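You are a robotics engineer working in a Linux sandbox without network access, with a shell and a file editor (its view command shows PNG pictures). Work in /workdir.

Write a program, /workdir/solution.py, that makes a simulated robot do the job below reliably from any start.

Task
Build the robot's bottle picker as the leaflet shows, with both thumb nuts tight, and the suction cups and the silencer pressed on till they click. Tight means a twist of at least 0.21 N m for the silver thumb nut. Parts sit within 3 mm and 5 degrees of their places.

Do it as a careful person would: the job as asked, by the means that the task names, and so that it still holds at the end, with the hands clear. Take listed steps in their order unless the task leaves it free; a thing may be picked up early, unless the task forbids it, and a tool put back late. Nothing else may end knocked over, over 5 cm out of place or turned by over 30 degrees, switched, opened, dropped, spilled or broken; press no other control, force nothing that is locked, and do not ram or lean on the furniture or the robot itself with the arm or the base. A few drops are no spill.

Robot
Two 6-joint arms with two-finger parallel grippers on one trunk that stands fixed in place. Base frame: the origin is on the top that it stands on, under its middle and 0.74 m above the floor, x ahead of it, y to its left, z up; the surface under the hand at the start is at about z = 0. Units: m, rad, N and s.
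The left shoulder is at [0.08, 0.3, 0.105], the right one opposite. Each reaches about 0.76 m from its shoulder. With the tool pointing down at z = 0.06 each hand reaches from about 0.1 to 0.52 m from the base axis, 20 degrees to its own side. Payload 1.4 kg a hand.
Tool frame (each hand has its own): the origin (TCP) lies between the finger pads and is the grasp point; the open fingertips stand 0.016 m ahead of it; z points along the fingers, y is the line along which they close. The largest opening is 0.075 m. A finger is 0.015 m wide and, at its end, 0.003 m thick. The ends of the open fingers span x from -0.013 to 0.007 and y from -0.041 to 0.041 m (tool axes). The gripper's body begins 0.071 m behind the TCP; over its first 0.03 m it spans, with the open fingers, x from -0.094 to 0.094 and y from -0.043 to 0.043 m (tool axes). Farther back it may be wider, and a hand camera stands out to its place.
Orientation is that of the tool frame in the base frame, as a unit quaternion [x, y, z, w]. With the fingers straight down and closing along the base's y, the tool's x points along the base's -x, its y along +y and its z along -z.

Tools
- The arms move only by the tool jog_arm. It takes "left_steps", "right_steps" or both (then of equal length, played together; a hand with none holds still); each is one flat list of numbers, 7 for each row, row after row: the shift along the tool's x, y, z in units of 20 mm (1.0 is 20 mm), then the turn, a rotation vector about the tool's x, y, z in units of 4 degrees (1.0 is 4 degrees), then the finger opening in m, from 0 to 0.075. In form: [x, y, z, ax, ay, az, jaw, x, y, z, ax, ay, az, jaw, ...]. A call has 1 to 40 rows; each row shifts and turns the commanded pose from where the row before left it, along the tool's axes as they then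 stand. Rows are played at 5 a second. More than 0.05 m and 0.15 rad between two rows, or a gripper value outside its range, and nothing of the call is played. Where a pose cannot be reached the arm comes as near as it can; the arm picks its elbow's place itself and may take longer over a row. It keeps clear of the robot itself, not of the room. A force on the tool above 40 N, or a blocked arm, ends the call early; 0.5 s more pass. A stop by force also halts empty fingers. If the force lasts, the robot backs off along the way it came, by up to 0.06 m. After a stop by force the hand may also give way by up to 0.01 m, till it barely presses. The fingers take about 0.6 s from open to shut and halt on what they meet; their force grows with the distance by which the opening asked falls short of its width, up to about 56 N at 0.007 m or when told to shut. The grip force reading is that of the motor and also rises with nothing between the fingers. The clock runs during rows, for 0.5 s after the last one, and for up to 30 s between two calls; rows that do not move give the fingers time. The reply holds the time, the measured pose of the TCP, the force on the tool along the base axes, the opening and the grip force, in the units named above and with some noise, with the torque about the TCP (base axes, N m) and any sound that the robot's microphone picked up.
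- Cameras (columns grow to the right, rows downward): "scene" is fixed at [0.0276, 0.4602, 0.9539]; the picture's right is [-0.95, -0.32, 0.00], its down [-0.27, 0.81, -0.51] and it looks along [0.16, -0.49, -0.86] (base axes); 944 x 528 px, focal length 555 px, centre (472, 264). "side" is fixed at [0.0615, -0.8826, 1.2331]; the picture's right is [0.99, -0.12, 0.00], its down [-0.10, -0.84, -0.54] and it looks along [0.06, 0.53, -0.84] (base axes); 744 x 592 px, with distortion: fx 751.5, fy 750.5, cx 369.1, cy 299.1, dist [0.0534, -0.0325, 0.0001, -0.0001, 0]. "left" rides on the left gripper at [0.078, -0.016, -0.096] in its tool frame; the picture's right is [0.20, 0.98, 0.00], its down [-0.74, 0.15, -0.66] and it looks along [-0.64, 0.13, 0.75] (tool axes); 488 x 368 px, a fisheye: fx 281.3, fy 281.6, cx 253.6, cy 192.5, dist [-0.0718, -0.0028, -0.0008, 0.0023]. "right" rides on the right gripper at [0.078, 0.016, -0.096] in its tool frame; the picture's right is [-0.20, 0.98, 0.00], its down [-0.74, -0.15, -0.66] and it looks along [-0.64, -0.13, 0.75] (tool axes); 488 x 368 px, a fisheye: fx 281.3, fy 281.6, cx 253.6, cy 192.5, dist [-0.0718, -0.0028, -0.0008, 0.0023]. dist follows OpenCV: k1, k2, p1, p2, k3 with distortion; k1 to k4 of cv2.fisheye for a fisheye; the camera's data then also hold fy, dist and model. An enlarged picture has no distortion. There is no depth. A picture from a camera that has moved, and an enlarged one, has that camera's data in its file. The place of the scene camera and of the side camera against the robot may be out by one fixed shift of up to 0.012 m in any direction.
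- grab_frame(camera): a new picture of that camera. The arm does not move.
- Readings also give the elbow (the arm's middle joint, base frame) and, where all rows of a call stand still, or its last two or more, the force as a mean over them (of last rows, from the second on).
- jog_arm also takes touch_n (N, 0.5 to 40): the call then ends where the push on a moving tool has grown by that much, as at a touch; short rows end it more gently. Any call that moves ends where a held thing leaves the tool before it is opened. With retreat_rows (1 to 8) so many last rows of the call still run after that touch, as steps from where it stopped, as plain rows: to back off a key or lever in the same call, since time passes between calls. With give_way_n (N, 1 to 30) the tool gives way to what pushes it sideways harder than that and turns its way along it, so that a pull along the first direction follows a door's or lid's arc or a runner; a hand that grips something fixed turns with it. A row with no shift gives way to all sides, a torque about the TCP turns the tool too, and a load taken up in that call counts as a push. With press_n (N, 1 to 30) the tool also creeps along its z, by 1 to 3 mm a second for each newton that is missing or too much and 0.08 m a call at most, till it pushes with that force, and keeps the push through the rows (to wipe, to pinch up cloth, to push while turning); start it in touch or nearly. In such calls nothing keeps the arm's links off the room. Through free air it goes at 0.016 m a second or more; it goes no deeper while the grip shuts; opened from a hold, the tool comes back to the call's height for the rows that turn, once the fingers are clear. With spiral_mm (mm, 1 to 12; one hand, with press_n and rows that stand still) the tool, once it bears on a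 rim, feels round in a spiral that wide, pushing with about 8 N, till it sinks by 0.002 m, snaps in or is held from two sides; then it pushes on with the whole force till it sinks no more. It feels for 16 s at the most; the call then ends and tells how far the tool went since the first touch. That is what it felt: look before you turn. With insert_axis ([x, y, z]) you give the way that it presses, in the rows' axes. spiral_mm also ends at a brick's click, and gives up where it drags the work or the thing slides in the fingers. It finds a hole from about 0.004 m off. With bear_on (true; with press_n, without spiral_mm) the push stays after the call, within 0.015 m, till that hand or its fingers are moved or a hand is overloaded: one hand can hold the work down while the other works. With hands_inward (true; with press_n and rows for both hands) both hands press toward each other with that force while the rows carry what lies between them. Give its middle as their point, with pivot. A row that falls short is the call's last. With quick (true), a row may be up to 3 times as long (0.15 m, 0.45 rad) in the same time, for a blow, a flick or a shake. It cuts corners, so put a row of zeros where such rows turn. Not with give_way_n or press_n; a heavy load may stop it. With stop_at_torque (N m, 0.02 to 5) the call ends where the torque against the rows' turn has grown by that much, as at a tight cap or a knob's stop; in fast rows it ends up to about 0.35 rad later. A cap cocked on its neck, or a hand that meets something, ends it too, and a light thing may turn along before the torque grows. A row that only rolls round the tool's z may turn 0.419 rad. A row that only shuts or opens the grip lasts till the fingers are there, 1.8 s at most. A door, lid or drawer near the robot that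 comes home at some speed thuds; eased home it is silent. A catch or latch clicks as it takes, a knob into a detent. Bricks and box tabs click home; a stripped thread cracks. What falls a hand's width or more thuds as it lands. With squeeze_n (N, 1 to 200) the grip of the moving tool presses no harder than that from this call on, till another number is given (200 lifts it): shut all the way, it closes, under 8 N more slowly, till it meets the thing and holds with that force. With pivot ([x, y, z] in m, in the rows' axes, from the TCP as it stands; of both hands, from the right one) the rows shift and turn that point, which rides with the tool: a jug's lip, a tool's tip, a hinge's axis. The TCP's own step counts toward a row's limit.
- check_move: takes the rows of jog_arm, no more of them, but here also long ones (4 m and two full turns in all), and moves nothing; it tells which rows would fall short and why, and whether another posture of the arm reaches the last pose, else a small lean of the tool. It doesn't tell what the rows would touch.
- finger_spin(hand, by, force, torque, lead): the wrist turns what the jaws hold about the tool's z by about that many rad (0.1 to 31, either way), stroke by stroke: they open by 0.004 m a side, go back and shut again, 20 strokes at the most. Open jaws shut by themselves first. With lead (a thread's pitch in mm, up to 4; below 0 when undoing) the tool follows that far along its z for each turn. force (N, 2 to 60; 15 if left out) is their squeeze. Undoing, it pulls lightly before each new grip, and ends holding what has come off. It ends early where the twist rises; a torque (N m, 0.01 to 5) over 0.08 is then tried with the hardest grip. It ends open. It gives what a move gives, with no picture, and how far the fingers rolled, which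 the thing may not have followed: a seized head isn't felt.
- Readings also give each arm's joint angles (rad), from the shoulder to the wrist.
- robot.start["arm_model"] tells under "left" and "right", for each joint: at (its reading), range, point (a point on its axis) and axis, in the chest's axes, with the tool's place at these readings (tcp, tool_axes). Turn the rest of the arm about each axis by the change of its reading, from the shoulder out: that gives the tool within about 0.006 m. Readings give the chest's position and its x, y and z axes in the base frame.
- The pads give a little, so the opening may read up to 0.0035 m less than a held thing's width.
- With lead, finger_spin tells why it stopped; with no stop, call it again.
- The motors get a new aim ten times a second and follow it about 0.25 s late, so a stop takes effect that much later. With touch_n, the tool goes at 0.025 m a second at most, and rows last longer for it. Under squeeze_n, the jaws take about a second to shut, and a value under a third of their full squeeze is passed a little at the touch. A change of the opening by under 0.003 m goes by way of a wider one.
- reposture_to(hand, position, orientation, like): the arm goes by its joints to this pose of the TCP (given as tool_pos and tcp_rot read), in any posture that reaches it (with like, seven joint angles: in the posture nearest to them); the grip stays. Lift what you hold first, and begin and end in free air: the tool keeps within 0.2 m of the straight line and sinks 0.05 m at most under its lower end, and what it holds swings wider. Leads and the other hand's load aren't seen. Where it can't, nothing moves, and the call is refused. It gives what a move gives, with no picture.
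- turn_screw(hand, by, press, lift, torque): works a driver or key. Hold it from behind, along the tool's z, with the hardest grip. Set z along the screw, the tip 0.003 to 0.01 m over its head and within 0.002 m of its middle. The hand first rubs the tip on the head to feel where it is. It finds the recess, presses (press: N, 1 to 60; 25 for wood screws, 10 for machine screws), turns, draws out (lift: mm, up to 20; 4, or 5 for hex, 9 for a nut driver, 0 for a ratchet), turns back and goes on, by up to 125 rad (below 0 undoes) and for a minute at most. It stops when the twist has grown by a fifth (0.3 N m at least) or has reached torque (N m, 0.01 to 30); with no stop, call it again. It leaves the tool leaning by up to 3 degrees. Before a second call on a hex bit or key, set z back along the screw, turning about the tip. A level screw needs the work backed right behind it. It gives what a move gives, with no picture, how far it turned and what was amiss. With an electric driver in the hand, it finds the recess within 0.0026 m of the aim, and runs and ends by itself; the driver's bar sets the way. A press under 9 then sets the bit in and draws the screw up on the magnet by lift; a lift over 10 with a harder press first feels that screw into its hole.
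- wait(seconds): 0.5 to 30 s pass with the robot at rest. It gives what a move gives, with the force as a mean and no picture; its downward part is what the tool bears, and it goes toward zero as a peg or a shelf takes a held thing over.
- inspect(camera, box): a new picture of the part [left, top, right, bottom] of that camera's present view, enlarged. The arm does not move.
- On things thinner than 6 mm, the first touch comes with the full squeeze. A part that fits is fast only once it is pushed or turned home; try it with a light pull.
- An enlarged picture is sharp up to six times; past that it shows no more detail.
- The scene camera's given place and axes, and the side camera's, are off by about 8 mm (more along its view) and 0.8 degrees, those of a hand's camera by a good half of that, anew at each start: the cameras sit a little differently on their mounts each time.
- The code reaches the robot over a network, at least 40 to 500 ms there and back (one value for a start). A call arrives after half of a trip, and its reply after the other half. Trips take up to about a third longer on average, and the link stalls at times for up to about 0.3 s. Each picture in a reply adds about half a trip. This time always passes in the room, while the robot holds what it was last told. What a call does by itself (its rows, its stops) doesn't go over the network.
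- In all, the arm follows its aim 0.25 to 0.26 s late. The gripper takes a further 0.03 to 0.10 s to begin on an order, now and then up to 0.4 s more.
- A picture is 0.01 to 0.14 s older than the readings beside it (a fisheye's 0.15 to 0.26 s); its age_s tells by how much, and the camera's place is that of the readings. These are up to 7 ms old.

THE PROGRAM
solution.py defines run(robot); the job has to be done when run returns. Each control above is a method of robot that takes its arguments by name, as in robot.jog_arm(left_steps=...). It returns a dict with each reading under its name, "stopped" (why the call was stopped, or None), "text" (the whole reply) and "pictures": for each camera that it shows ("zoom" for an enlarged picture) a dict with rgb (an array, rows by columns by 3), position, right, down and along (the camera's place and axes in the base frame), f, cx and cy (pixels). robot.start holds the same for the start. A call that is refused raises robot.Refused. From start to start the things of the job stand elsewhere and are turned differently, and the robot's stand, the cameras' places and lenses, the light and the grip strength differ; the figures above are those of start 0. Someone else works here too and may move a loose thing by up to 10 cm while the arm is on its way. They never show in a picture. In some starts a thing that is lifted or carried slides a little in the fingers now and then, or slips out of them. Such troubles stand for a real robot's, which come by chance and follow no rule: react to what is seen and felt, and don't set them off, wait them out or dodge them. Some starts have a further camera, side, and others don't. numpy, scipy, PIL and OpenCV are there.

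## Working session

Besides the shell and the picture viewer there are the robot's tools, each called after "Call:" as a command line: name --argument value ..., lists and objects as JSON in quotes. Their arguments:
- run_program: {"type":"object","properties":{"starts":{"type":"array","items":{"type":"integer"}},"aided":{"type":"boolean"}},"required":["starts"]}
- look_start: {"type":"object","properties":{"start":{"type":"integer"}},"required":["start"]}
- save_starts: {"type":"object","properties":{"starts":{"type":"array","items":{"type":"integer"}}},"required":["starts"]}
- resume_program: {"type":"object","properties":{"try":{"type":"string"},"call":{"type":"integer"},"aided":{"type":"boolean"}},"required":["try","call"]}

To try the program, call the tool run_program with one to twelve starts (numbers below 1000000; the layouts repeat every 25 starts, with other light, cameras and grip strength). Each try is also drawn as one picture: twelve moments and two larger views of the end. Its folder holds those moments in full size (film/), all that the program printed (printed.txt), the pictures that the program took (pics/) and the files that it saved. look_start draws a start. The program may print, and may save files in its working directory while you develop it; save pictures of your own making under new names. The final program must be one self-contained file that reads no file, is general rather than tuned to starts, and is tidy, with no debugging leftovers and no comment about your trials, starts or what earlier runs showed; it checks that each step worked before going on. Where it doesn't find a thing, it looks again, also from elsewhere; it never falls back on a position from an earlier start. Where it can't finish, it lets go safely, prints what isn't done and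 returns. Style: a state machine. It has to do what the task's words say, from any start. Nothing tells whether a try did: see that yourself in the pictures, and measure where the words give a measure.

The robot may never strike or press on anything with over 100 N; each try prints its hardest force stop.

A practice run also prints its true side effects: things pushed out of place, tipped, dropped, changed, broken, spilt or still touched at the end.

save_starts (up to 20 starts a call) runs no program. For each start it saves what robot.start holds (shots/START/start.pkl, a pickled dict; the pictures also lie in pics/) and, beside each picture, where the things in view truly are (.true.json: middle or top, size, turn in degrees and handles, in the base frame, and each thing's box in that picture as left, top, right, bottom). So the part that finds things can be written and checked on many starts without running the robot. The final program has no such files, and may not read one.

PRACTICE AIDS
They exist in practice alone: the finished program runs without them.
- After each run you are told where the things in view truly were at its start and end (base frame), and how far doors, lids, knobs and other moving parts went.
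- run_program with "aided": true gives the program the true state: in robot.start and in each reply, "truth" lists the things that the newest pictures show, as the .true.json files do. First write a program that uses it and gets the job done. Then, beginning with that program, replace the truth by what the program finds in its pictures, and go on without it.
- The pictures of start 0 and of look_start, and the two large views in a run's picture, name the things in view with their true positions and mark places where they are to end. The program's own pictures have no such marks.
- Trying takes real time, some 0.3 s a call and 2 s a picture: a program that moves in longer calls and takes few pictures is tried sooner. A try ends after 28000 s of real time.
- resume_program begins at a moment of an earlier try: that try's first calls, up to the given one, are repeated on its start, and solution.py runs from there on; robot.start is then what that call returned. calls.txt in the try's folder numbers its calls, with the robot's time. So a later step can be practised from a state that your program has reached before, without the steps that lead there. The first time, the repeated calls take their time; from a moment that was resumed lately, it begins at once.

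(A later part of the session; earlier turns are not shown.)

```bash
cd /workdir && cat src/d_hand.py
```

```text
# ---------------------------------------------------------------------------------------------- arms
# Joint angles are base yaw, shoulder, elbow, wrist pitch, wrist tilt and roll; all zero with the upper
# arm upright, the forearm level and the fingers down.

FINGERS_DOWN = np.diag([-1.0, 1.0, -1.0])
LINKS = np.array([(20, 0, 0), (0, 0, 264), (245, 0, 60), (0, 0, -74), (0, 0, 0), (-44, 0, -166.3)]) * MM
JOINTS = ((rot_z, 2), (rot_y, 1), (rot_y, 1), (rot_y, 1), (rot_x, 0), (rot_z, 2))
JOINT_LOW = np.array([-2.55, -1.52, -1.05, -3.09, -1.52, -2.05])
JOINT_HIGH = np.array([2.55, 2.05, 1.47, -0.035, 1.52, 2.05])
LINK_WEIGHTS = np.array([0, 8, 9, 7, 0, 8])
WIDE_OPEN, EMPTY = 0.075, 0.004
GUARDED_FOOT, SAFE_ROOM = box((-40, 40), (-105, 105), (-105, -40)), 0.017


class Trouble(Exception):
    """A step did not work out."""


def tool_pose(position, yaw=0.0, lean=0.0):
    """Fingers down with the camera behind; a positive lean tips them forward, away from the camera."""
    return pose(rot_z(yaw) @ rot_y(-lean) @ FINGERS_DOWN, position)


def arm_chain(angles):
    """The tool pose, the joint positions (and the TCP) and the joint axes, from the shoulder's base."""
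    R, points, axes = np.eye(3), [np.zeros(3)], []
    for (rotation, axis), link, angle in zip(JOINTS, LINKS, angles):
        axes.append(R[:, axis])
        R = R @ rotation(angle)
        points.append(points[-1] + R @ link)
    return pose(R @ FINGERS_DOWN, points[-1]), np.array(points), np.array(axes)


def arm_angles(T):
    """Inverse of arm_chain. A pose that is too far away gives an elbow beyond its limit."""
    R = T[:3, :3] @ FINGERS_DOWN
    wrist = T[:3, 3] - R @ LINKS[5]
    yaw = np.arctan2(wrist[1], wrist[0])
    M = rot_z(-yaw) @ R
    pitch = np.arctan2(M[0, 2], M[2, 2])
    out = np.hypot(wrist[0], wrist[1]) - LINKS[0, 0] - LINKS[3, 2] * np.sin(pitch)
    high = wrist[2] - LINKS[3, 2] * np.cos(pitch)
    span, upper, fore = np.hypot(out, high), LINKS[1, 2], np.hypot(LINKS[2, 0], LINKS[2, 2])
    at_shoulder = np.arccos(min(1, (upper ** 2 + span ** 2 - fore ** 2) / (2 * upper * span)))
    at_elbow = np.arccos(min(1, max(-1, (upper ** 2 + fore ** 2 - span ** 2) / (2 * upper * fore))))
    shoulder = np.arctan2(out, high) - at_shoulder
    elbow = np.pi - at_elbow - np.arctan2(LINKS[2, 0], LINKS[2, 2])
    return np.array([yaw, shoulder, elbow, pitch - shoulder - elbow,
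                     np.arctan2(-M[1, 2], np.hypot(M[1, 0], M[1, 1])), np.arctan2(M[1, 0], M[1, 1])])


def gravity_torques(angles):
    _, points, axes = arm_chain(angles)
    moments = np.cumsum((LINK_WEIGHTS[:, None] * (points[:-1] + points[1:]) / 2)[::-1], 0)[::-1]
    levers = moments - np.cumsum(LINK_WEIGHTS[::-1])[::-1, None] * points[:-1]
    return levers[:, 0] * axes[:, 1] - levers[:, 1] * axes[:, 0]


class ArmModel:
    """Maps an arm's readings to where its hand truly is, learnt from what its camera sees.

    Parameters: joint offsets (6), twist of the base (6), twist of the camera mount (6), joint sag (6).
    At its home angles the TCP is where it is read, which gives the place of the arm's real `foot`.
    """
    SIGMA = np.r_[0.02, 0.02, 0.03, 0.07, 0.05, 0.05, 0.012, 0.012, 0.02, 0.02, 0.02, 0.01,
                  [0.007] * 3, [0.006] * 3, 1e-6, 0.001, 0.002, 0.005, 0.005, 1e-6]
    SAG = np.array([0, 0.0008, 0.0025, 0.009, 0.004, 0])

    def __init__(self, base, mount, home):
        self.first_base, self.first_mount, self.home, self.foot = base, mount, home, base
        self.sightings, self.mount_sightings = [], []
        self.spread = np.diag(self.SIGMA)
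        self.use(np.zeros(len(self.SIGMA)))

    def use(self, x):
        self.x, self.offsets, self.sag = x, x[:6], self.SAG + x[18:]
        self.base, self.mount = self.first_base @ twist(x[6:12]), self.first_mount @ twist(x[12:18])

    def true_angles(self, angles):
        return angles + self.offsets + self.sag * gravity_torques(angles)

    def tool(self, angles):
        return self.base @ arm_chain(self.true_angles(angles))[0]

    def angles(self, T):
        true = arm_angles(inverse(self.base) @ T)
        return true - self.offsets - self.sag * gravity_torques(true - self.offsets)

    def margin(self, T):
        """How far the tightest joint is from its limit at a pose, both as read and in truth."""
        angles = np.array([arm_angles(inverse(self.base) @ T) - self.offsets, arm_angles(inverse(self.foot) @ T)])
        return min((angles - JOINT_LOW).min(), (JOINT_HIGH - angles).min())

    @staticmethod
    def weights(information, turn, move):
        covariance = np.linalg.inv(information + np.eye(6)) + np.diag([turn ** 2] * 3 + [move ** 2] * 3)
        return np.linalg.cholesky(np.linalg.inv(covariance)).T

    def add_sighting(self, angles, camera, information):
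        self.sightings.append((angles, gravity_torques(angles), inverse(camera),
                               self.weights(information, 0.002, 0.5 * MM)))

    def add_mount(self, mount, information):
        self.mount_sightings.append((inverse(mount), self.weights(information, 0.002, 0.3 * MM)))

    def misfits(self):
        return [weights @ untwist(camera @ self.base @ arm_chain(angles + self.offsets + self.sag * load)[0]
                                  @ self.mount) for angles, load, camera, weights in self.sightings]

    def solve(self):
        def residuals(x):
            self.use(x)
            seen = [r / (1 + r @ r / 25) ** 0.35 for r in self.misfits()]
            mounts = [weights @ untwist(mount @ self.mount) for mount, weights in self.mount_sightings]
            return np.concatenate([x / self.SIGMA] + seen + mounts)

        solution = least_squares(residuals, self.x, x_scale=self.SIGMA, max_nfev=12, ftol=1e-3)
        self.spread = np.linalg.cholesky(np.linalg.inv(solution.jac.T @ solution.jac)).T
        self.use(solution.x)
        level = levelled(self.base)[:3, :3]
        x, y, _ = self.tool(self.home)[:3, 3] - level @ arm_chain(self.home)[0][:3, 3]
        self.foot = pose(level, (x, y, self.first_base[2, 3]))

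    def doubt(self, angles):
        """The likely error of the camera's direction and of its place at these readings."""
        x, camera, errors = self.x, inverse(self.tool(angles) @ self.mount), []
        for change in self.spread:
            self.use(x + 0.01 * change)
            errors.append(untwist(camera @ self.tool(angles) @ self.mount) / 0.01)
        self.use(x)
        errors = norm(np.transpose(errors))
        return errors[:3].max(), errors[3:].max()


class Hand:
    """One arm with its gripper and camera. All poses that it takes and gives are true ones."""

    def __init__(self, link, name, base):
        self.link, self.name = link, name
        self.side = 1 if name == "left" else -1
        joints = np.array(link.robot.start["arm_model"][name]["point"])
        self.root = shift(*(np.r_[joints[0, :2], joints[1, 2]] + link.reading["chest position"]).round(3))
        self.lens = View(link.robot.start["pictures"][name])
        self.model = ArmModel(base @ self.root, inverse(self.read_pose) @ self.lens.given, self.angles)
        self.aim, self.jaw, self.trim = self.read_pose, WIDE_OPEN, np.eye(4)
        self.other, self.held, self.hold = None, None, None
        self.failed_poses = []

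    def read(self, key):
        return np.array(self.link.reading[f"{self.name}_{key}"])

    @property
    def read_pose(self):
        return pose(Rotation.from_quat(self.read("tcp_rot")).as_matrix(), self.read("tool_pos"))

    @property
    def angles(self):
        return arm_angles(inverse(self.root) @ self.read_pose)

    @property
    def T(self):
        """The tool's pose: the arm model, trimmed by the last sight of the fixture from nearby."""
        return self.trim @ self.model.tool(self.angles)

    @property
    def goal(self):
        return self.trim @ self.model.tool(arm_angles(inverse(self.root) @ self.aim))

    @property
    def opening(self):
        return float(self.read("width"))

    def as_read(self, T):
        """A true tool pose as the robot would read it."""
        return self.root @ arm_chain(self.model.angles(inverse(self.trim) @ T))[0]

    def aims(self, path, step):
        """The poses, as the robot reads them, that lead from the present aim along a path in small steps."""
        aims = [self.aim]
        for T in path:
            start, goal = aims[-1], self.as_read(T)
            whole = untwist(inverse(start) @ goal)
            count = int(max(norm(whole[:3]) / 0.145, norm(whole[3:]) / step)) + 1
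            aims += [blend(start, goal, (k + 1) / count) for k in range(count)]
        return aims

    def rows(self, aims, jaw):
        changes = [untwist(inverse(a) @ b) for a, b in zip(aims, aims[1:])]
        return {self.name + "_steps": [float(v) for x in changes for v in (*(x[3:] / 0.02), *(x[:3] / (4 * DEG)), jaw)]}

    def may_work_at(self, T, opening, rise):
        """Whether the robot lets the hand come down to a pose. Close to its own body, it is asked."""
        levels = [shift(z=rise * k) @ T for k in (1, 0.5, 0)]
        if all(self.elbow_room(P, gripper_points(opening)) > SAFE_ROOM for P in levels):
            return True
        way = [self.root @ arm_chain(angles)[0] for angles in np.linspace(self.angles, self.model.angles(levels[0]), 5)]
        trials = [self.as_read(shift(*rot_z(a)[0] * 2 * MM) @ P) for P in levels for a in np.arange(4) * np.pi / 2]
        text = self.link.call("check_move", **self.rows([self.aim] + way + trials, opening))["text"]
        short = re.search(r"fall short: rows? ([\d, ]+)", text)
        return not short or int(re.findall(r"\d+", short[1])[-1]) <= len(way)

    def move(self, *path, jaw=None, step=0.03, rest=0, watch=True, **options):
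        """Plays a path, then `rest` still rows. Returns why it was stopped, or an empty string."""
        self.jaw = self.jaw if jaw is None else float(np.clip(jaw, 0, WIDE_OPEN))
        aims, stopped = self.aims(path, step), ""
        aims += aims[-1:] * rest
        while len(aims) > 1 and not stopped:
            stopped, aims = self.play(aims[:41], options), aims[40:]
        if watch and self.held and ("left the tool" in stopped or self.opening < EMPTY):
            raise Trouble(f"the {self.held.shape.name} slipped out of the {self.name} hand")
        return stopped

    def play(self, aims, options):
        """Sends one call's rows, and keeps track of the pose that the robot is told to hold after it."""
        reply = self.link.call("jog_arm", **self.rows(aims, self.jaw), **options)
        stopped, reached, self.aim = reply["stopped"] or "", self.read_pose, aims[-1]
        if "measured one" in stopped:
            self.aim = reached
        elif "press_n" in options:
            self.aim = pose(self.aim[:3, :3], reached[:3, 3])
        elif "row's line" in stopped:
            self.aim = min((blend(a, b, t) for a, b in zip(aims, aims[1:]) for t in np.linspace(0, 1, 13)),
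                           key=lambda T: norm(untwist(inverse(reached) @ T) * (0.1, 0.1, 0.1, 1, 1, 1)))
        elif stopped or "out of reach" in reply["text"]:
            self.halt()
            return stopped or "out of reach"
        return stopped

    def halt(self):
        """Makes the pose that the hand has got to the one that it is told to hold."""
        self.aim = self.read_pose
        with contextlib.suppress(Trouble):
            self.link.call("reposture_to", hand=self.name, position=self.read("tool_pos").tolist(),
                           orientation=self.read("tcp_rot").tolist(), like=self.read("joint angles").tolist())

    def miss(self, T):
        """How far the tool, or the part in it, is from where a pose puts it; height counts less."""
        points = apply(self.hold, self.held.shape.points) if self.held else np.zeros((1, 3))
        return norm((apply(self.T, points) - apply(T, points)) * (1, 1, 0.5)).max()

    def settle(self, T, tolerance, tries=4):
        """Closes in on a pose in free air, against the friction of the joints."""
        for _ in range(tries):
            if self.miss(T) > tolerance:
                self.aim = self.read_pose
                self.move(T, step=0.008, rest=2)
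                dbg("settle", (self.T - T)[:3, 3] / MM, self.miss(T) / MM)

    def feel(self, T, direction=-UP, beyond=0.0, touch=6, enough=2.5 * MM):
        """Goes to a pose, or a little beyond it, till it touches. Returns by how much it stayed short."""
        short = np.inf
        for _ in range(5):
            stopped = self.move(shift(*direction * beyond) @ T, step=0.004, rest=1, touch_n=touch)
            before, short = short, (T - self.T)[:3, 3] @ direction
            dbg("feel", (self.T - T)[:3, 3] / MM, self.read("force"))
            if not stopped or short < enough or short > before - 1.5 * MM:
                break
        return short

    def resync(self, share=0.3):
        """In free air the hand rests near its aim: draws the reckoned aim towards the reading."""
        self.aim = blend(self.aim, self.read_pose, share)

    def look(self, point=None, span=None):
        """A picture of the hand camera: the whole view, or `span` metres round a point enlarged."""
        self.lens.T = self.T @ self.model.mount
        view = self.link.picture(self.name, self.lens, point, span)
        view.T = self.lens.T
        return view

    def solids(self):
        """The gripper, as it hides things from its own camera."""
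        T = self.T
        return [solid.at(T) for solid in gripper_solids(self.opening)]

    def limbs(self, T):
        """Upper arm, forearm, wrist and wrist motor at a tool pose: both ends and the radius of each."""
        _, points, axes = arm_chain(arm_angles(inverse(self.model.foot) @ T))
        shoulder, elbow, wrist, knuckle = apply(self.model.foot, points[1:5])
        across = self.model.foot[:3, :3] @ axes[4]
        return [(shoulder, elbow, 0.05), (elbow, wrist, 0.05), (wrist, knuckle, 0.045),
                (knuckle - 0.04 * across, knuckle + 0.09 * across, 0.038)]

    def body(self, T=None):
        """The whole arm, as it stands in the way of the other one."""
        T = self.T if T is None else T
        solids = [solid.at(T) for solid in gripper_solids(self.opening) + BODY_SOLIDS]
        if self.held:
            solids += [solid.at(T @ self.hold) for solid in self.held.shape.solids]
        return solids + [rod(*limb) for limb in self.limbs(T)]

    def skin(self, T, tool_points):
        """Points on the tool and on the wrist at a tool pose."""
        return np.vstack([apply(T, tool_points)] + [rims(*limb) for limb in self.limbs(T)[2:]])

    def elbow_room(self, T, tool_points):
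        """About how far the tool stays from the feet and the upper arms, which the robot guards."""
        room = 0.03
        for hand in (self, self.other):
            local = inverse(hand.model.foot) @ T
            if norm(local[:2, 3]) < 0.27:
                shoulder, elbow = arm_chain(arm_angles(local) if hand is self else np.zeros(6))[1][1:3]
                points = apply(local, tool_points)
                along = np.clip((points - shoulder) @ (elbow - shoulder) / norm(elbow - shoulder) ** 2, 0, 1)
                from_arm = norm(points - shoulder - along[:, None] * (elbow - shoulder)).min() - 0.043
                room = min(room, from_arm, GUARDED_FOOT.distance(points).min())
        return room

    def misgiving(self, T):
        """A cost for poses like those at which something has gone wrong."""
        changes = [untwist(inverse(T) @ failed) for failed in self.failed_poses if norm((T - failed)[:3, 3]) < 0.025]
        return sum(3.0 if norm(change[:3]) < 0.2 else 0.6 for change in changes)


class Link:
    """The connection to the robot: keeps the newest readings, and notes a click that is heard."""

    def __init__(self, robot):
        self.robot, self.reading, self.clicked = robot, robot.start, False

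    def call(self, name, **arguments):
        try:
            reply = getattr(self.robot, name)(**arguments)
        except self.robot.Refused as refusal:
            raise Trouble(f"{name} was refused: {refusal}") from refusal
        if "left_tool_pos" in reply:
            self.reading = reply
        self.clicked |= any(line.startswith("heard") and ("snap" in line or "click" in line)
                            for line in reply["text"].splitlines())
        return reply

    def picture(self, camera, lens=None, point=None, span=None):
        if point is None:
            return View(self.call("grab_frame", camera=camera)["pictures"][camera])
        half = np.minimum(lens.scale(point) * span / 2, lens.size / 2 - 1)
        middle = np.clip(lens.pixels(point), half, lens.size - half)
        corners = [int(round(v)) for v in (*(middle - half), *(middle + half))]
        return View(self.call("inspect", camera=camera, box=corners)["pictures"]["zoom"])
```

```bash
cd /workdir && cat src/c_vision.py
```

```text
# -------------------------------------------------------------------------------------------- vision

Fit = namedtuple("Fit", "x information count support")
Find = namedtuple("Find", "evidence match shape T")
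SIGHT_RANGE = 0.42
SPOT_HEIGHT = 0.014
UPRIGHT = np.cos(14 * DEG)


def sample(image, pixels):
    pixels = np.asarray(pixels, np.float32)
    values = cv2.remap(image, pixels.reshape(len(pixels), -1, 2), None, cv2.INTER_LINEAR,
                       borderMode=cv2.BORDER_REPLICATE)
    return values.reshape(pixels.shape[:-1] + image.shape[2:])


def pixel_grid(reach, step):
    line = np.arange(-int(reach / step), int(reach / step) + 1) * step
    return np.stack(np.meshgrid(line, line), -1).reshape(-1, 2).astype(np.float32)


class View:
    """A picture with its lens. `given` is the reported camera pose (base frame), `T` the estimated one."""

    def __init__(self, picture):
        self.rgb = picture["rgb"][..., :3]
        self.image = self.rgb.astype(np.float32)
        self.size = np.array(self.rgb.shape[1::-1])
        u, _, vt = np.linalg.svd(np.array([picture["right"], picture["down"], picture["along"]], float).T)
        self.given = self.T = pose(u @ vt, picture["position"])
        self.focal = np.array([picture["f"], picture.get("fy", picture["f"])], float)
        self.centre = np.array([picture["cx"], picture["cy"]]) - 0.5
        self.fisheye = picture.get("model") == "fisheye"
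        k = np.zeros(5) if picture.get("dist") is None else np.array(picture["dist"], float)
        self.warp = np.r_[k[3::-1], 1] if self.fisheye else np.r_[k[[4, 1, 0]], 1]
        self.fields = {}

    @property
    def eye(self):
        return self.T[:3, 3]

    def lens(self, points):
        """Pixels of points in the camera frame."""
        off = np.hypot(points[..., 0], points[..., 1]) + 1e-12
        r = np.arctan2(off, points[..., 2])
        if not self.fisheye:
            r = np.tan(np.minimum(r, 1.5))
        scale = r * np.polyval(self.warp, np.minimum(r * r, 1.5)) / off
        return points[..., :2] * scale[..., None] * self.focal + self.centre

    def pixels(self, points):
        return self.lens(apply(inverse(self.T), points))

    def rays(self, pixels):
        m = (np.asarray(pixels, float) - self.centre) / self.focal
        r = bent = norm(m)
        for _ in range(6):
            r = bent / np.polyval(self.warp, np.minimum(r * r, 1.5))
        a = (r if self.fisheye else np.arctan(r))[..., None]
        return np.concatenate([unit(m) * np.sin(a), np.cos(a)], -1) @ self.T[:3, :3].T

    def on_plane(self, pixels, z):
        rays = self.rays(pixels)
        return self.eye + rays * (z - self.eye[2]) / np.minimum(rays[..., 2:], -1e-3)

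    def inside(self, pixels, border=3):
        ok = ((pixels > border) & (pixels < self.size - 1 - border)).all(-1)
        return ok & (norm(pixels - self.centre) < 0.94 * self.focal[0]) if self.fisheye else ok

    def scale(self, point):
        """Pixels per metre at a point."""
        across = unit(np.cross(point - self.eye, self.T[:3, 1])) * MM
        return norm(self.pixels(point + across) - self.pixels(point)) / MM

    def trace(self, C, edges):
        """Pixels and left-hand normals of edges whose frame has the pose C in the camera."""
        pixels = self.lens(apply(C, edges[:, :3]))
        along = unit(self.lens(apply(C, edges[:, :3] + 1e-5 * edges[:, 3:6])) - pixels)
        return pixels, along[:, ::-1] * (1, -1)

    def field(self, blur):
        """Edge direction as a doubled angle; its length nears 1 where an edge stands out of the grain."""
        if blur not in self.fields:
            smooth = cv2.GaussianBlur(np.sqrt(self.image + 8), (0, 0), blur)
            gx, gy = cv2.Scharr(smooth, -1, 1, 0), cv2.Scharr(smooth, -1, 0, 1)
            xx, yy, xy = (gx * gx).sum(-1), (gy * gy).sum(-1), (gx * gy).sum(-1)
            floor = max(12 * np.percentile((xx + yy)[::3, ::3], 35), 3 / blur ** 2)
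            self.fields[blur] = np.dstack([xx - yy, 2 * xy]) / (xx + yy + np.float32(floor))[..., None]
        return self.fields[blur]

    def slide(self, C, edges, offsets, blur):
        """How well the edges match the picture at each pixel offset, from -1 to 1; all directions count alike."""
        pixels, normals = self.trace(C, edges)
        ok = self.inside(pixels)
        if ok.sum() < 8:
            return np.zeros(len(offsets))
        rarity = ((normals[ok] @ normals[ok].T) ** 16).sum(1) ** -0.8
        nx, ny = (normals[ok].T * np.sqrt(rarity / rarity.mean())).astype(np.float32)
        found = sample(self.field(blur), pixels[ok, None].astype(np.float32) + offsets)
        return ((nx * nx - ny * ny) @ found[..., 0] + 2 * nx * ny @ found[..., 1]) / (ok.sum() + 5)

    def find_edges(self, pixels, normals, colours, reach):
        """Offsets along the normals to the picture's edges, and which of them were found."""
        steps = np.arange(-reach - 1.5, reach + 1.6, 0.5)
        line = pixels[:, None] + steps[:, None] * normals[:, None]
        along = normals[:, None, ::-1] * (1, -1)
        profile = sum(sample(self.image, line + k * along) for k in (-1, 0, 1)) / 3
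        change, steps = profile[:, 4:] - profile[:, :-4], steps[2:-2]
        strength = np.where(colours.any(1)[:, None], (change * colours[:, None]).sum(-1), norm(change) / 1.7)
        before, peak, after = strength[:, :-2], strength[:, 1:-1], strength[:, 2:]
        merit = np.sqrt(np.maximum(peak, 0)) * np.exp(-0.5 * (steps[1:-1] / reach) ** 2)
        merit *= (peak >= before) & (peak >= after) & (peak > 3.5)
        rows, best = np.arange(len(pixels)), merit.argmax(1)
        a, b, c = before[rows, best], peak[rows, best], after[rows, best]
        return steps[best + 1] + 0.25 * (a - c) / np.minimum(a - 2 * b + c, -1e-6), merit[rows, best] > 0

    def fit(self, edges_at, pose_at, sigma, reaches, start=None):
        """Fits parameters with zero-mean priors so that a model's edges lie on the picture's.

        pose_at(x) is the model's pose in the camera and edges_at(x) its visible edges.
        """
        sigma = np.asarray(sigma, float)
        x = np.zeros(len(sigma)) if start is None else np.array(start, float)
        result = Fit(x, np.zeros((len(x), len(x))), 0, 0.0)
        for reach in reaches:
            edges = edges_at(x)
            pixels, normals = self.trace(pose_at(x), edges)
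            ok = self.inside(pixels)
            if ok.sum() < 8:
                break
            edges, pixels, normals = edges[ok], pixels[ok], normals[ok]
            offsets, found = self.find_edges(pixels, normals, edges[:, 6:], reach)
            slopes = np.array([((self.lens(apply(pose_at(x + 1e-5 * e), edges[:, :3])) - pixels) * normals).sum(1)
                               for e in np.eye(len(x))]).T / 1e-5
            step = np.zeros(len(x))
            for width in np.geomspace(reach / 2, max(reach / 6, 0.4), 5):
                weight = found / (1 + ((offsets - slopes @ step) / width) ** 2) / max(width, 0.6) ** 2
                information = slopes.T @ (slopes * weight[:, None])
                step = np.linalg.solve(information + np.diag(sigma ** -2),
                                       slopes.T @ (weight * offsets) - x / sigma ** 2)
            x = x + step
            agree = found & (abs(offsets - slopes @ step) < 0.8)
            result = Fit(x, information, int(agree.sum()), float(agree.mean()))
        return result


def seen_edges(shape, T, eye, solids):
    """A part's edges, in its own frame, that neither it nor the solids hide."""
    edges = shape.edges(apply(inverse(T), eye))
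    return edges[~hidden(apply(T, edges[:, :3]), eye, solids)]


def peaks(scores, places, apart, count):
    """Indices of the best scores whose places lie apart from each other."""
    scores, found = np.array(scores, float), []
    while len(found) < count and np.isfinite(scores).any():
        found.append(int(scores.argmax()))
        scores[norm(places - places[found[-1]]) < apart] = -np.inf
    return found


def locate_camera(view, landmarks, turn, move):
    """Corrects view.T, uncertain by about `turn` and `move`, on landmarks(eye). Returns the fit."""
    guess, starts, reaches = view.T, [np.zeros(6)], (3, 2, 2)
    edges = landmarks(view.eye)
    edges = edges[view.inside(view.pixels(edges[:, :3]))]
    if len(edges) < 20:
        return Fit(starts[0], np.zeros((6, 6)), 0, 0.0)
    distance = np.median(norm(edges[:, :3] - view.eye))
    doubt = 2.5 * view.focal[0] * np.hypot(turn, move / distance)
    if doubt > 3:
        offsets = pixel_grid(min(doubt, 80), 2)
        rolls = np.arange(-round(turn / 0.015), round(turn / 0.015) + 1) * 0.03
        zooms = np.arange(-round(move / distance / 0.03), round(move / distance / 0.03) + 1) * 0.04 * distance
        trials = [twist([0, 0, roll, 0, 0, zoom]) for roll in rolls for zoom in zooms]
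        scores = np.array([view.slide(inverse(guess @ trial), edges[::1 + len(edges) // 250], offsets, 2.0)
                           for trial in trials])
        starts = [untwist(trials[scores[:, k].argmax()] @ twist([*(offsets[k] / view.focal)[::-1] * (1, -1), 0, 0, 0, 0]))
                  for k in peaks(scores.max(0), offsets, 14, min(len(rolls), 8))]
        reaches = (10, 8, 6, 4, 3, 2, 2)[0 if len(rolls) > 1 else 2:]
    fit = max((view.fit(lambda x: landmarks(apply(guess, x[3:])), lambda x: inverse(guess @ twist(x)),
                        [turn] * 3 + [move] * 3, reaches, start) for start in starts),
              key=lambda fit: fit.count * fit.support)
    view.T = guess @ twist(fit.x)
    return fit


def scan(view, edges_from, places, yaws):
    """The likeliest poses, among level ones, of a large thing that shows edges_from(eye)."""
    trials = []
    for yaw in yaws:
        scores = []
        for strip in np.array_split(places, 9):
            T = pose(rot_z(yaw), strip.mean(0))
            edges = edges_from(apply(inverse(T), view.eye))
            edges = place_edges(T, edges[::1 + len(edges) // 200])
            nx, ny = view.trace(inverse(view.T), edges)[1].T
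            pixels = view.pixels(edges[:, None, :3] + strip - T[:3, 3])
            found = sample(view.field(1.8), pixels) * view.inside(pixels)[..., None]
            scores.extend(((nx * nx - ny * ny) @ found[..., 0] + 2 * nx * ny @ found[..., 1]) / len(edges))
        trials += [(scores[k], yaw, k) for k in peaks(scores, places, 0.02, 4)]
    return [pose(rot_z(yaw), places[k]) for _, yaw, k in sorted(trials)[-6:]]


def find_cell(view, landmarks):
    """Looks for the fixture all over the table in a fixed camera's picture. Sets view.T; returns the fit."""
    view.T, results = view.given, []
    for cell in scan(view, landmarks, level_grid((0.15, 0.55), (-0.45, 0.45), 0.005), np.arange(-20, 21, 4) * DEG):
        guess = inverse(cell) @ view.given
        fit = view.fit(lambda x: landmarks(guess[:3, 3]), lambda x: inverse(guess @ twist(x)),
                       [0.015] * 3 + [0.02] * 3, (5, 4, 3, 2, 2))
        results.append((fit, guess @ twist(fit.x)))
    fit, view.T = max(results, key=lambda result: result[0].count)
    return fit


def find_large(view, shape, near, reach):
    """Looks for the leaflet or the keeper plate round a pose. Returns its pose and the fit."""
    x, y, z = near[:3, 3]
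    places = level_grid((x - reach, x + reach), (y - reach, y + reach), 0.005, z)
    return max((locate_part(view, shape, T, (0.003, 0.01, 0.03, 0.02, 0.02, 0.002), [], 0.01)
                for T in scan(view, shape.edges, places, rot_log(near)[2] + np.arange(-24, 25, 3) * DEG)),
               key=lambda result: result[1].count)


def locate_part(view, shape, guess, sigma, solids, search=0.0, axes=np.eye(3)):
    """Fits a part's pose. sigma is its uncertainty as a twist about its middle, along the given axes.

    With a search it is first slid over the picture by up to that many metres. Returns the pose and the fit.
    """
    middle = pose(axes, apply(guess, UP * shape.height / 2))
    camera, scale, body = inverse(view.T), view.scale(middle[:3, 3]), inverse(middle) @ guess

    def pose_at(x):
        return middle @ twist(x) @ body

    def edges_at(x):
        return seen_edges(shape, pose_at(x), view.eye, solids)

    start = np.zeros(6)
    if search:
        loose = np.array(sigma[3:])
        for reach, step, blur in ((search * scale, max(2, search * scale / 30), 2.0), (5, 1, 1.2)):
            offsets = pixel_grid(reach, step)
            offset = offsets[view.slide(camera @ pose_at(start), edges_at(start), offsets, blur).argmax()]
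            goal = view.pixels(apply(middle, start[3:])) + offset
            for _ in range(3):
                here = view.pixels(apply(middle, start[3:]))
                slopes = (view.pixels(apply(middle, start[3:] + MM * np.eye(3))) - here).T / MM
                start[3:] += loose * (np.linalg.pinv(slopes * loose) @ (goal - here))
    fit = view.fit(edges_at, lambda x: camera @ pose_at(x), sigma,
                   [max(2, k * scale * MM) for k in (1.2, 0.8, 0.5, 0.3, 0.3)], start)
    return pose_at(fit.x), fit


def match(view, shape, T, solids, visible=0.3):
    """How well a part at a pose explains the picture: near 1 if it is there, near 0 on the bare table.

    At least the share `visible` of its edges has to be in sight.
    """
    edges = seen_edges(shape, T, view.eye, solids)
    if len(edges) < visible * len(seen_edges(shape, T, view.eye, [])):
        return 0.0
    red, green, _ = sample(view.image, view.pixels(apply(T, 0.8 * edges[:, :3] + 0.1 * UP * shape.height))).T
    if (np.mean(red > 1.6 * green) > 0.35) != (shape is CUP):
        return 0.0
    blur = round(float(np.clip(view.scale(T[:3, 3]) * 0.35 * MM, 0.7, 1.6)), 1)
    return float(view.slide(inverse(view.T) @ T, edges, pixel_grid(0, 1), blur)[0])


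def spot(view, solids, decks, marks, least):
    """Points over the decks where something stands out that is no solid and no landmark, the plainest first."""
    columns, rows = (np.arange(1.5, size, 4) for size in view.size)
    pixels = np.stack(np.meshgrid(columns, rows), -1).reshape(-1, 2)
    strong, spots = (norm(view.field(1.0)) > 0.85).astype(np.uint8), []
    for pixel in view.pixels(marks[:, :3]):
        cv2.circle(strong, pixel.round().astype(int).tolist(), 3, 0, -1)
    for deck in decks:
        ground, places = view.on_plane(pixels, deck.high[2] + MM), deck.top(0.008) + SPOT_HEIGHT * UP
        places = places[view.inside(view.pixels(places), 8) & (norm(places - view.eye) < SIGHT_RANGE)]
        if not len(places):
            continue
        bare = view.inside(pixels) & (deck.distance(ground - 3 * MM * UP) < 0)
        bare[bare] = ~hidden(ground[bare], view.eye, solids)
        bare = cv2.resize(bare.reshape(len(rows), -1).astype(np.uint8), view.rgb.shape[1::-1])
        edge = cv2.erode(bare, np.ones((11, 11), np.uint8)) * strong
        sums = cv2.integral(np.dstack([edge, view.field(1.0) * edge[..., None]])).astype(np.float32)
        centres, half = view.pixels(places) + 0.5, 0.018 * view.focal[0] / norm(places - view.eye)[:, None]
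        around = sum(a * b * sample(sums, centres + half * (a, b)) for a in (-1, 1) for b in (-1, 1))
        around /= (2 * half) ** 1.5
        curved = around[:, 0] - norm(around[:, 1:])
        spots += [(curved[k], np.average(places, 0, around[:, 0] ** 2 * (norm(places - places[k]) < 0.03)))
                  for k in peaks(curved, places, 0.04, 20) if curved[k] > least]
    return [point for _, point in sorted(spots, key=lambda spot: -spot[0])]


def identify(view, point, solids, floor, reach):
    """Which small part most likely stands or lies near a point, on or about a floor, and how."""
    pixel, camera, scale = view.pixels(point), inverse(view.T), view.scale(point)
    blur = max(1, round(scale * 0.7 * MM))
    offsets, best = pixel_grid(reach * scale, 1.2 * blur), Find(0.0, 0.0, None, None)

    def better(shape, guess, handicap=0.0):
        T = refine(view, shape, guess, solids)
        score, middle = match(view, shape, T, solids, 0.55), apply(T, UP * shape.height / 2)
        evidence = (score - handicap - 0.25) * len(seen_edges(shape, T, view.eye, solids)) ** 0.5
        possible = middle[2] > shape.resting(T) - 5 * MM and all(solid.distance(middle) > 0 for solid in solids)
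        return Find(evidence, score, shape, T) if possible and evidence > best.evidence else best

    for standing in (True, False):
        for shape in SMALL_PARTS:
            trials, foot = [], shift(z=-shape.height / 2)
            for tilt in [0] if standing else shape.tilts:
                for yaw in np.arange(0, 360 if 0 < tilt < 3 else 1, 6 if shape.height > 0.04 else 15) * DEG:
                    rotation = rot_z(yaw) @ rot_y(tilt)
                    height = floor + shape.resting(rotation)
                    T = pose(rotation, view.on_plane(pixel, height)) @ foot
                    scores = view.slide(camera @ T, seen_edges(shape, T, view.eye, [])[::2], offsets, blur)
                    trials += [(scores[k], pose(rotation, view.on_plane(pixel + offsets[k], height)) @ foot)
                               for k in peaks(scores, offsets, 4 * blur, 3 if standing else 1)]
            for _, T in sorted(trials, key=lambda trial: -trial[0])[:5]:
                best = better(shape, T, 0.0 if standing else 0.05)
        if best.match > 0.65:
            break
    if best.shape and (floor > 4 * MM or clearance(apply(best.T, best.shape.points), solids) < 4 * MM):
        T, ray = best.T, view.eye - apply(best.T, UP * best.shape.height / 2)
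        for rise in (-0.013, -0.006, 0.006, 0.012, 0.018):
            best = better(best.shape, shift(*ray * rise / ray[2]) @ T, 0.04 if T[2, 2] > UPRIGHT else 0.09)
    dbg("identify", point / MM, best.shape and (best.shape.name, round(best.match, 2), apply(best.T, UP * best.shape.height / 2) / MM, int(angle_between(best.T[:3, 2], UP) / DEG)))
    keep("part", T=view.T, P=best.T, shape=best.shape and best.shape.name, score=best.match, kind="identify", point=point, floor=floor, reach=reach)
    return best


def refine(view, shape, T, solids):
    """The pose of a part at rest, from a close guess."""
    if T[2, 2] > UPRIGHT:
        return locate_part(view, shape, T, (0.02, 0.02, 1e-4, 0.02, 0.02, 0.002), solids)[0]
    for _ in range(2):
        T = locate_part(view, shape, T, (0.12, 0.12, 0.12, 0.02, 0.02, 0.003), solids)[0]
    return T
```

```bash
cd /workdir && cat src/e_world.py
```

```text
# ----------------------------------------------------------------------------------- the table's state

class Part:
    """A loose, held or fitted part and where it is believed to be."""

    def __init__(self, shape, T):
        self.shape, self.state, self.tries = shape, "loose", 0
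        self.put(T)

    def put(self, T):
        self.T, self.solids = T, [solid.at(T) for solid in self.shape.solids]
        self.middle = apply(T, UP * self.shape.height / 2)
        self.upright, self.top = T[2, 2] > UPRIGHT, max(solid.high[2] for solid in self.solids)
        self.floor = self.middle[2] - self.shape.resting(T) if self.shape in SMALL_PARTS else 0.0


class Site:
    """Where a part belongs, in mm. It first meets its mate `entry` above that, and is `caught` by it lower down."""

    def __init__(self, shape, x, y, z, entry, caught):
        self.shape, self.T, self.entry, self.caught = shape, shift(x * MM, y * MM, z * MM), entry * MM, caught * MM
        self.name, self.fast, self.done = f"{shape.name} at y = {y} mm", False, False

    def holds(self, P, up_to):
        """Whether a part at pose P is in this site, no higher than `up_to` above its seat."""
        x, y, z = (P - self.T)[:3, 3]
        return np.hypot(x, y) < 3 * MM and -4 * MM < z < up_to and angle_between(P[:3, 2], UP) < 5 * DEG


class World:
    """Everything that stands on the table, and the leaflet's steps."""

    def __init__(self):
        self.leaflet = Part(LEAFLET, LEAFLET_REST)
        self.keeper = Part(KEEPER, KEEPER_REST)
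        self.parts, self.fixed, self.plates = [self.keeper, self.leaflet], FIXTURE_SOLIDS, []
        self.sites = ([Site(STEM, 0, y, 32, 13, 3.5) for y in HOLES] + [Site(KEEPER, 0, 0, 49, 37.3, 3.5)]
                      + [Site(NUT, 0, y, 57, 8.5, 8.5) for y in STUDS] + [Site(SILENCER, PORT, 0, 34.3, 10.7, 7)]
                      + [Site(CUP, 0, y, 77.3, 9, 5.5) for y in HOLES])

    def add_robot(self, left_foot, right_foot):
        """Enters the feet of the arms and the mast that stands between them."""
        feet = levelled(left_foot), levelled(right_foot)
        base = blend(*feet, 0.5) @ shift(x=-0.06)
        mast = [rod((0, 0, 0), (0, 0, 0.09), 0.054), rod((0, 0, 0.05), (-0.16, 0, 0.55), 0.035)]
        self.plates = [box((-38, 38), (-102, 102), (0, 5)).at(foot) for foot in feet]
        self.fixed = (FIXTURE_SOLIDS + self.plates + [solid.at(base) for solid in mast]
                      + [rod((0, 0, 0), (0, 0, 0.09), 0.048).at(foot) for foot in feet])

    def open_sites(self):
        """The sites of the leaflet's present step that are still empty."""
        sites = [site for site in self.sites if not site.done]
        return [site for site in sites if site.shape is sites[0].shape]

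    def loose(self, shapes):
        return [part for part in self.parts if part.shape in shapes and part.state == "loose"]

    def missing(self):
        return [shape for shape, count in SMALL_PARTS.items() if sum(p.shape is shape for p in self.parts) < count]

    def enter(self, part):
        """Notes a small part that was seen; it takes the place of whatever was believed to be there."""
        for old in self.loose(SMALL_PARTS):
            if norm((old.middle - part.middle)[:2]) < 0.021:
                self.parts.remove(old)
        self.parts.append(part)

    @staticmethod
    def supposing(part, place, question):
        """The answer to a question if a part stood at another place."""
        T = part.T
        part.put(place)
        answer = question()
        part.put(T)
        return answer

    def solids(self, but=None):
        return self.fixed + [solid for part in self.parts if part is not but and part.state != "held"
                             for solid in part.solids]

    def decks(self):
        """The solids on whose top a part may have come to rest."""
        return [TABLE] + FIXTURE_DECKS + self.plates + self.keeper.solids

    def landmarks(self, eye, screens=()):
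        """Visible edges of what stands in a known place."""
        edges = fixture_edges(eye)
        tables = [edges[~hidden(edges[:, :3], eye, [*screens, *self.solids()])]]
        for part in self.parts:
            if part.state == "fitted" or part.T is KEEPER_REST:
                tables.append(place_edges(part.T, seen_edges(part.shape, part.T, eye, [*screens, *self.solids(part)])))
        return np.vstack(tables)


# ------------------------------------------------------------------------------------ moving and looking

def ease(hand, T, margin=0.04, tool_points=None):
    """T, leaning away from the shoulder and rolled back as little as it takes to be within reach.

    With tool points, it is also shifted till they stay clear of the robot's body.
    """
    out, away = ((T - arm.model.foot)[:3, 3] * (1, 1, 0) for arm in (hand, hand.other))
    lean = rot_exp(unit(np.cross(out, UP)) * 2 * DEG)
    for _ in range(40):
        if tool_points is not None and hand.elbow_room(T, tool_points) < SAFE_ROOM:
            T = shift(*unit(min(out, away, key=norm)) * 0.004) @ T
        elif hand.model.margin(T) > margin:
            return T
        else:
            roll = hand.model.angles(T)[5]
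            T = turned(T, lean) @ pose(rot_z(np.sign(roll) * (abs(roll) > 1.85) * 2 * DEG))
    return None


def straight_up(hand, T, height):
    """Poses that lead from T up to a height, as far as they are within reach."""
    path = [ease(hand, shift(z=z) @ T, 0.0) for z in np.linspace(0, max(height - T[2, 3], 0), 5)[1:]]
    return [P for P in path if P is not None]


def sweep(hand, A, B, height, tool_points):
    """Poses from A up to a height, round the shoulder and down to B, as three legs; None if out of reach."""
    centre = hand.model.foot[:3, 3] * (1, 1, 0)

    def polar(T):
        x, y, z = T[:3, 3] - centre
        bearing = np.arctan2(y, x)
        tilt = swing(UP, rot_z(-bearing) @ -T[:3, 2])
        level = tilt.T @ rot_z(-bearing) @ T[:3, :3] @ FINGERS_DOWN
        return np.array([bearing, np.hypot(x, y), z, *rot_log(tilt)[:2], np.arctan2(level[1, 0], level[0, 0])])

    def cartesian(p):
        return pose(rot_z(p[0]) @ rot_exp([p[3], p[4], 0]) @ rot_z(p[5]) @ FINGERS_DOWN,
                    centre + rot_z(p[0]) @ (p[1], 0, p[2]))

    def leg(*corners):
        points = [corners[0]]
        for a, b in zip(corners, corners[1:]):
            d = b - a
            count = max(norm(d[:3] * (max(a[1], b[1]), 1, 1.5)) / 0.04, norm([d[3], d[4], d[0] + d[5]]) / 0.13)
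            points += list(np.linspace(a, b, int(count + 1.999))[1:])
        return [ease(hand, cartesian(point), margin, tool_points) for point in points]

    margin = min(0.04, hand.model.margin(A), hand.model.margin(B)) - 0.005
    corners = np.repeat([polar(A), polar(B)], 3, 0)
    corners[1:5, 2] = np.maximum(corners[1:5, 2], height)
    if abs(corners[0, 5] - corners[5, 5]) > 0.5:
        corners[2:4, 1] = np.maximum(corners[2:4, 1], 0.18)
    legs = leg(*corners[:2]), leg(*corners[1:5]), leg(*corners[4:])
    return None if any(T is None for poses in legs for T in poses) else legs


def travel(world, hand, goal, jaw=None, rest=2):
    """Moves a hand, with what it holds, over everything on the table to a pose."""
    solids, points = world.solids() + hand.other.body(), gripper_points(hand.opening)
    if hand.held:
        points = np.vstack([points, apply(hand.hold, hand.held.shape.points)])
    wide = points if jaw is None else np.vstack([points, fingers_points(jaw)])
    hand.trim, T = np.eye(4), ease(hand, goal, 0.03, wide)

    def room(leg, tool_points, floor=0.0):
        skins = [hand.skin(P, tool_points) for P in leg + [blend(a, b, 0.5) for a, b in zip(leg, leg[1:])]]
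        return min(min(clearance(skin, solids), skin[:, 2].min() - floor) for skin in skins)

    def give_up(reason):
        hand.failed_poses.append(goal)
        raise Trouble(f"the {hand.name} hand did not get through: {reason}")

    start, ways = hand.goal, []
    for height in np.arange(0.18 if hand.misgiving(goal) > 2 else 0.09, 0.32, 0.015):
        legs = T is not None and sweep(hand, start, T, height, wide)
        if legs:
            spare = min(room([start] + legs[0][1:], points) - min(room([start], points) - 3 * MM, 6 * MM),
                        (room(legs[1], wide, STEM.height) - 0.018) / 2.5,
                        room(legs[2], wide) - min(room([T], wide) - 3 * MM, 6 * MM))
            ways.append((spare, legs))
            if spare >= 0:
                break
    spare, legs = max(ways, key=lambda way: way[0], default=(-1, None))
    if spare < -5 * MM:
        give_up("there is no free way")
    rise, onward = legs[0][1:], legs[1][1:] + legs[2][1:] or [T]
    if room([start], wide, STEM.height) < min(room([start], points), 0.01) and jaw is not None:
        stopped = hand.move(*rise) or hand.move(*onward, jaw=jaw, step=0.048, rest=rest)
    else:
        stopped = hand.move(*rise, *onward, jaw=jaw, step=0.048, rest=rest)
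    if stopped or norm((hand.T - T)[:3, 3]) > 0.02:
        give_up(stopped or "it stayed short")
    hand.resync()


def park(world, hand):
    yaw = hand.side * 1.45
    T = tool_pose(hand.model.foot[:3, 3] * (1, 1, 0) + rot_z(yaw) @ (0.26, 0, 0.15), yaw)
    if norm((hand.T - T)[:3, 3]) > 0.04:
        travel(world, hand, T, rest=0)


def sight(world, hand, point=None, span=None):
    """Takes a picture and, where it shows enough of the fixture, fixes the hand's place by that."""
    hand.trim, model = np.eye(4), hand.model
    view, screens = hand.look(point, span), hand.solids()
    if hand.held:
        screens += [solid.at(hand.T @ hand.hold) for solid in hand.held.shape.solids]
    guess, (turn, move) = view.T, model.doubt(hand.angles)
    fit = locate_camera(view, lambda eye: world.landmarks(eye, screens), turn + 0.003, move + MM)
    dbg("sight", hand.name, fit.count, fit.support, untwist(inverse(guess) @ view.T) / MM)
    if fit.count > 45 and fit.support > 0.6:
        model.add_sighting(hand.angles, view.T, fit.information)
        model.solve()
        hand.trim = view.T @ inverse(hand.T @ model.mount)
    else:
        view.T = guess
    keep("view", T=view.T, edges=world.landmarks(view.eye, screens))
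    return view


def calibrate(world, hand):
    """Teaches the arm model: first the camera against the fingers, then the arm against the fixture."""
    model = hand.model
    for jaw in (0.06, 0.02):
        hand.move(jaw=jaw, rest=4)
        view, outline = hand.look(apply(hand.T, (0, 0, -0.01)), 0.1), finger_edges(hand.opening)
        view.T = model.first_mount
        fit = locate_camera(view, lambda eye: outline, 0.007, 0.006)
        dbg("mount", fit.count, fit.support, untwist(inverse(model.first_mount) @ view.T) / MM)
        if fit.support > 0.6:
            model.add_mount(view.T, fit.information)
    model.solve()
    marks, posts = world.landmarks(UP)[:, :3], []
    for x, y, z, roll in itertools.product((-0.17, -0.1, -0.03), np.arange(-0.3, 0.41, 0.05), (0.12, 0.15), (-1, 0, 1)):
        T = tool_pose((x, y, z), np.arctan2(y - model.base[1, 3], x - model.base[0, 3]) + 1.1 * roll)
        if (model.margin(T) > 0.03 and not hand.misgiving(T)
                and clearance(hand.skin(T, gripper_points(0.02)), world.solids()) > 0.025):
            hand.lens.T = T @ model.mount
            pixels = hand.lens.pixels(marks)
            posts.append(((hand.lens.inside(pixels, 25) & (pixels[:, 1] < hand.lens.centre[1])).sum(), T))
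    posts = [T for count, T in sorted(posts, key=lambda post: -post[0]) if count > 0.4 * max(p[0] for p in posts)]
    angles, chosen = np.array([model.angles(T) for T in posts]) * (2, 1, 1, 1, 1, 0.5), [0]
    for _ in range(5):
        chosen.append(norm(angles[:, None] - angles[chosen]).min(1).argmax())
    for k in [0] + sorted(chosen[1:], key=lambda k: angles[k, 5]):
        travel(world, hand, ease(hand, posts[k], 0.04 if model.sightings else 0.2))
        sight(world, hand)
    dbg("model", model.x / MM)
    if len(model.sightings) < 3:
        raise Trouble(f"the {hand.name} camera does not find the fixture")


def lookouts(world, hand, places, offset):
    """Poses from which a hand can look over the table, each with the places that it sees from there."""
    solids = world.solids() + hand.other.body()
    for bearing, out, roll in itertools.product(np.arange(-80 + offset, 131, 20) * DEG * hand.side,
                                                (0.2, 0.3, 0.38), (-1.4, 0, 1.4)):
        position = hand.model.foot[:3, 3] * (1, 1, 0) + rot_z(bearing) @ (out, 0, 0.16)
        T = ease(hand, tool_pose(position, bearing + roll))
        if T is not None and not hand.misgiving(T) and clearance(hand.skin(T, gripper_points(WIDE_OPEN)), solids) > 0.025:
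            lens = hand.lens
            lens.T = T @ hand.model.mount
            seen = lens.inside(lens.pixels(places), 25) & (norm(places - lens.eye) < SIGHT_RANGE - 0.03)
            seen[seen] = ~hidden(places[seen], lens.eye, solids + [FIST.at(T)])
            yield hand, T, seen


def observe(world, hand, least, dismissed):
    """Enlarges whatever stands out in a hand's view, and enters the parts among it."""
    view, screens, tried = sight(world, hand), hand.solids() + hand.other.body(), []
    while world.missing():
        solids = world.solids() + screens
        point = next((p for p in spot(view, solids, world.decks(), world.landmarks(view.eye), least)
                      if all(norm(p - q) > 0.025 for q in tried) and sum(norm(p - q) < 0.02 for q in dismissed) < 2), None)
        if point is None:
            break
        tried.append(point)
        find = identify(hand.look(point, 0.12), point, solids, point[2] - SPOT_HEIGHT, 0.028)
        if find.shape and find.match > find.shape.least_match:
            world.enter(Part(find.shape, find.T))
        else:
            dismissed.append(point)


def measure_hold(hand, view):
    """Finds from the hand's own picture how the part sits in its fingers. Tells whether it was seen there."""
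    shape, tool, screens = hand.held.shape, hand.T, hand.solids()

    def fitted(hold, turn, searches):
        T = tool @ hold
        for search in searches:
            T = locate_part(view, shape, T, (*turn, 0.003, 0.001, 0.003), screens, search, tool[:3, :3])[0]
        return match(view, shape, T, screens), T

    score, T = fitted(hand.hold, (0.004, 0.004, 0.02), [0.004])
    results = [(score + 0.03, T), fitted(hand.hold, (0.02, 0.1, 0.02), [0.004, 0])]
    if max(score for score, _ in results) < shape.least_match + 0.1:
        askew = [rot_y(tilt * DEG) for tilt in (-20, -12, -5, 0, 5, 12, 20)]
        askew += [rot_x(a * DEG) @ rot_y(b * DEG) for a in (-20, 20) for b in (-12, 0, 12) if shape in (CUP, NUT)]
        for slid, rotation in itertools.product((0, 0.007, 0.014), askew):
            score, T = fitted(shift(*slid * -tool[2, :3]) @ pose(rotation) @ hand.hold,
                              (0.1 if shape in (CUP, NUT) else 0.02, 0.1, 0.02), [0.008, 0])
            results.append((score - 0.03, T))
    score, T = max(results, key=lambda result: result[0])
    dbg("hold", shape.name, np.array([r[0] for r in results[:2]]), score, untwist(inverse(tool) @ T @ inverse(hand.hold)) / MM)
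    keep("part", T=view.T, P=T, shape=shape.name, score=score, kind="hold")
    if score > 0.7 * shape.least_match:
        hand.hold = inverse(tool) @ T
    return score > 0.7 * shape.least_match


def look_at(world, hand, part):
    """Brings a loose part up to date with what a hand sees in its place. Tells whether a part is there."""
    solids, shape = hand.solids() + world.solids(part), part.shape
    view = sight(world, hand) if shape is KEEPER else hand.look(part.middle, 0.11)
    turn = (0.015, 0.015, 0.02) if part.upright else (0.05, 0.05, 0.1)
    T = locate_part(view, shape, part.T, (*turn, 0.01, 0.01, 0.0025), solids, 0.01)[0]
    score = match(view, shape, T, solids, 0.2)
    dbg("track", shape.name, score, untwist(T @ inverse(part.T))[:3] / DEG, (apply(T, UP * shape.height / 2) - part.middle) / MM)
    keep("part", T=view.T, P=T, shape=shape.name, score=score, kind="track")
    if shape is not KEEPER:
        find = identify(view, part.middle, solids, part.floor, 0.02)
        if find.shape and find.match > max(score, find.shape.least_match * (0.8 if find.shape is shape else 1)):
            _, score, shape, T = find
    if score < 0.6 * shape.least_match:
        return False
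    part.shape = shape
    part.put(T)
    if shape is not KEEPER:
        world.enter(part)
    return True


def look_at_site(world, hand, site, part):
    """The pose in which a hand sees the part in or on its site, or None."""
    view = sight(world, hand) if site.shape is KEEPER else sight(world, hand, part.middle, 0.12)
    solids, results = hand.solids() + world.solids(part), []
    for rise in (0, 0.6 * site.entry):
        T = locate_part(view, site.shape, shift(z=rise) @ site.T, (0.02, 0.02, 0.002, MM, MM, 0.004), solids, 0.004)[0]
        results.append((match(view, site.shape, T, solids) - 0.03 * (rise > 0), T))
    score, T = max(results, key=lambda result: result[0])
    dbg("check", site.name, score, untwist(inverse(site.T) @ T) / MM)
    keep("part", T=view.T, P=T, shape=site.shape.name, score=score, kind="check")
    return T if score > 0.8 * site.shape.least_match else None


def align_on(hand, shape, P, search):
    """Trims a hand's pose so that it sees the part, which the other hand holds, at P."""
    middle = UP * shape.height / 2
    view, screens = hand.look(apply(P, middle), 0.07 + 2 * search), hand.solids() + hand.other.solids()
    seen = locate_part(view, shape, P, (0.02, 0.02, 0.02, 0.008, 0.008, 0.008), screens, search)[0]
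    offset = shift(*(apply(P, middle) - apply(seen, middle)))
    hand.trim, view.T = offset @ hand.trim, offset @ view.T
    score = match(view, shape, offset @ seen, hand.solids() + hand.other.solids())
    dbg("offer", offset[:3, 3] / MM, score)
    keep("part", T=view.T, P=offset @ seen, shape=shape.name, score=score, kind="offer")
    if score < 0.7 * shape.least_match:
        raise Trouble(f"the {hand.name} camera does not find the {shape.name} in the other hand")


def drawn_in(hold, grip):
    """A part's pose in the tool frame after the pads have drawn it to their middle."""
    contact = apply(hold, UP * grip.z)
    return shift(y=-contact[1]) @ turned(hold, swing(hold[:3, 2], hold[:3, 2] * (1, 0, 1)), contact)


def close_on(hand, part, P, grip):
    """Shuts a hand on a part at pose P."""
    hand.move(jaw=0, rest=3)
    dbg("shut", hand.opening / MM, hand.read("force"))
    if not -5 * MM < hand.opening - grip.width < 3 * MM:
        hand.move(jaw=grip.width + OPEN_TO_TAKE, rest=3)
        raise Trouble(f"the {hand.name} hand did not get the {part.shape.name}")
    hand.held, hand.hold, part.state = part, drawn_in(inverse(hand.T) @ P, grip), "held"
```

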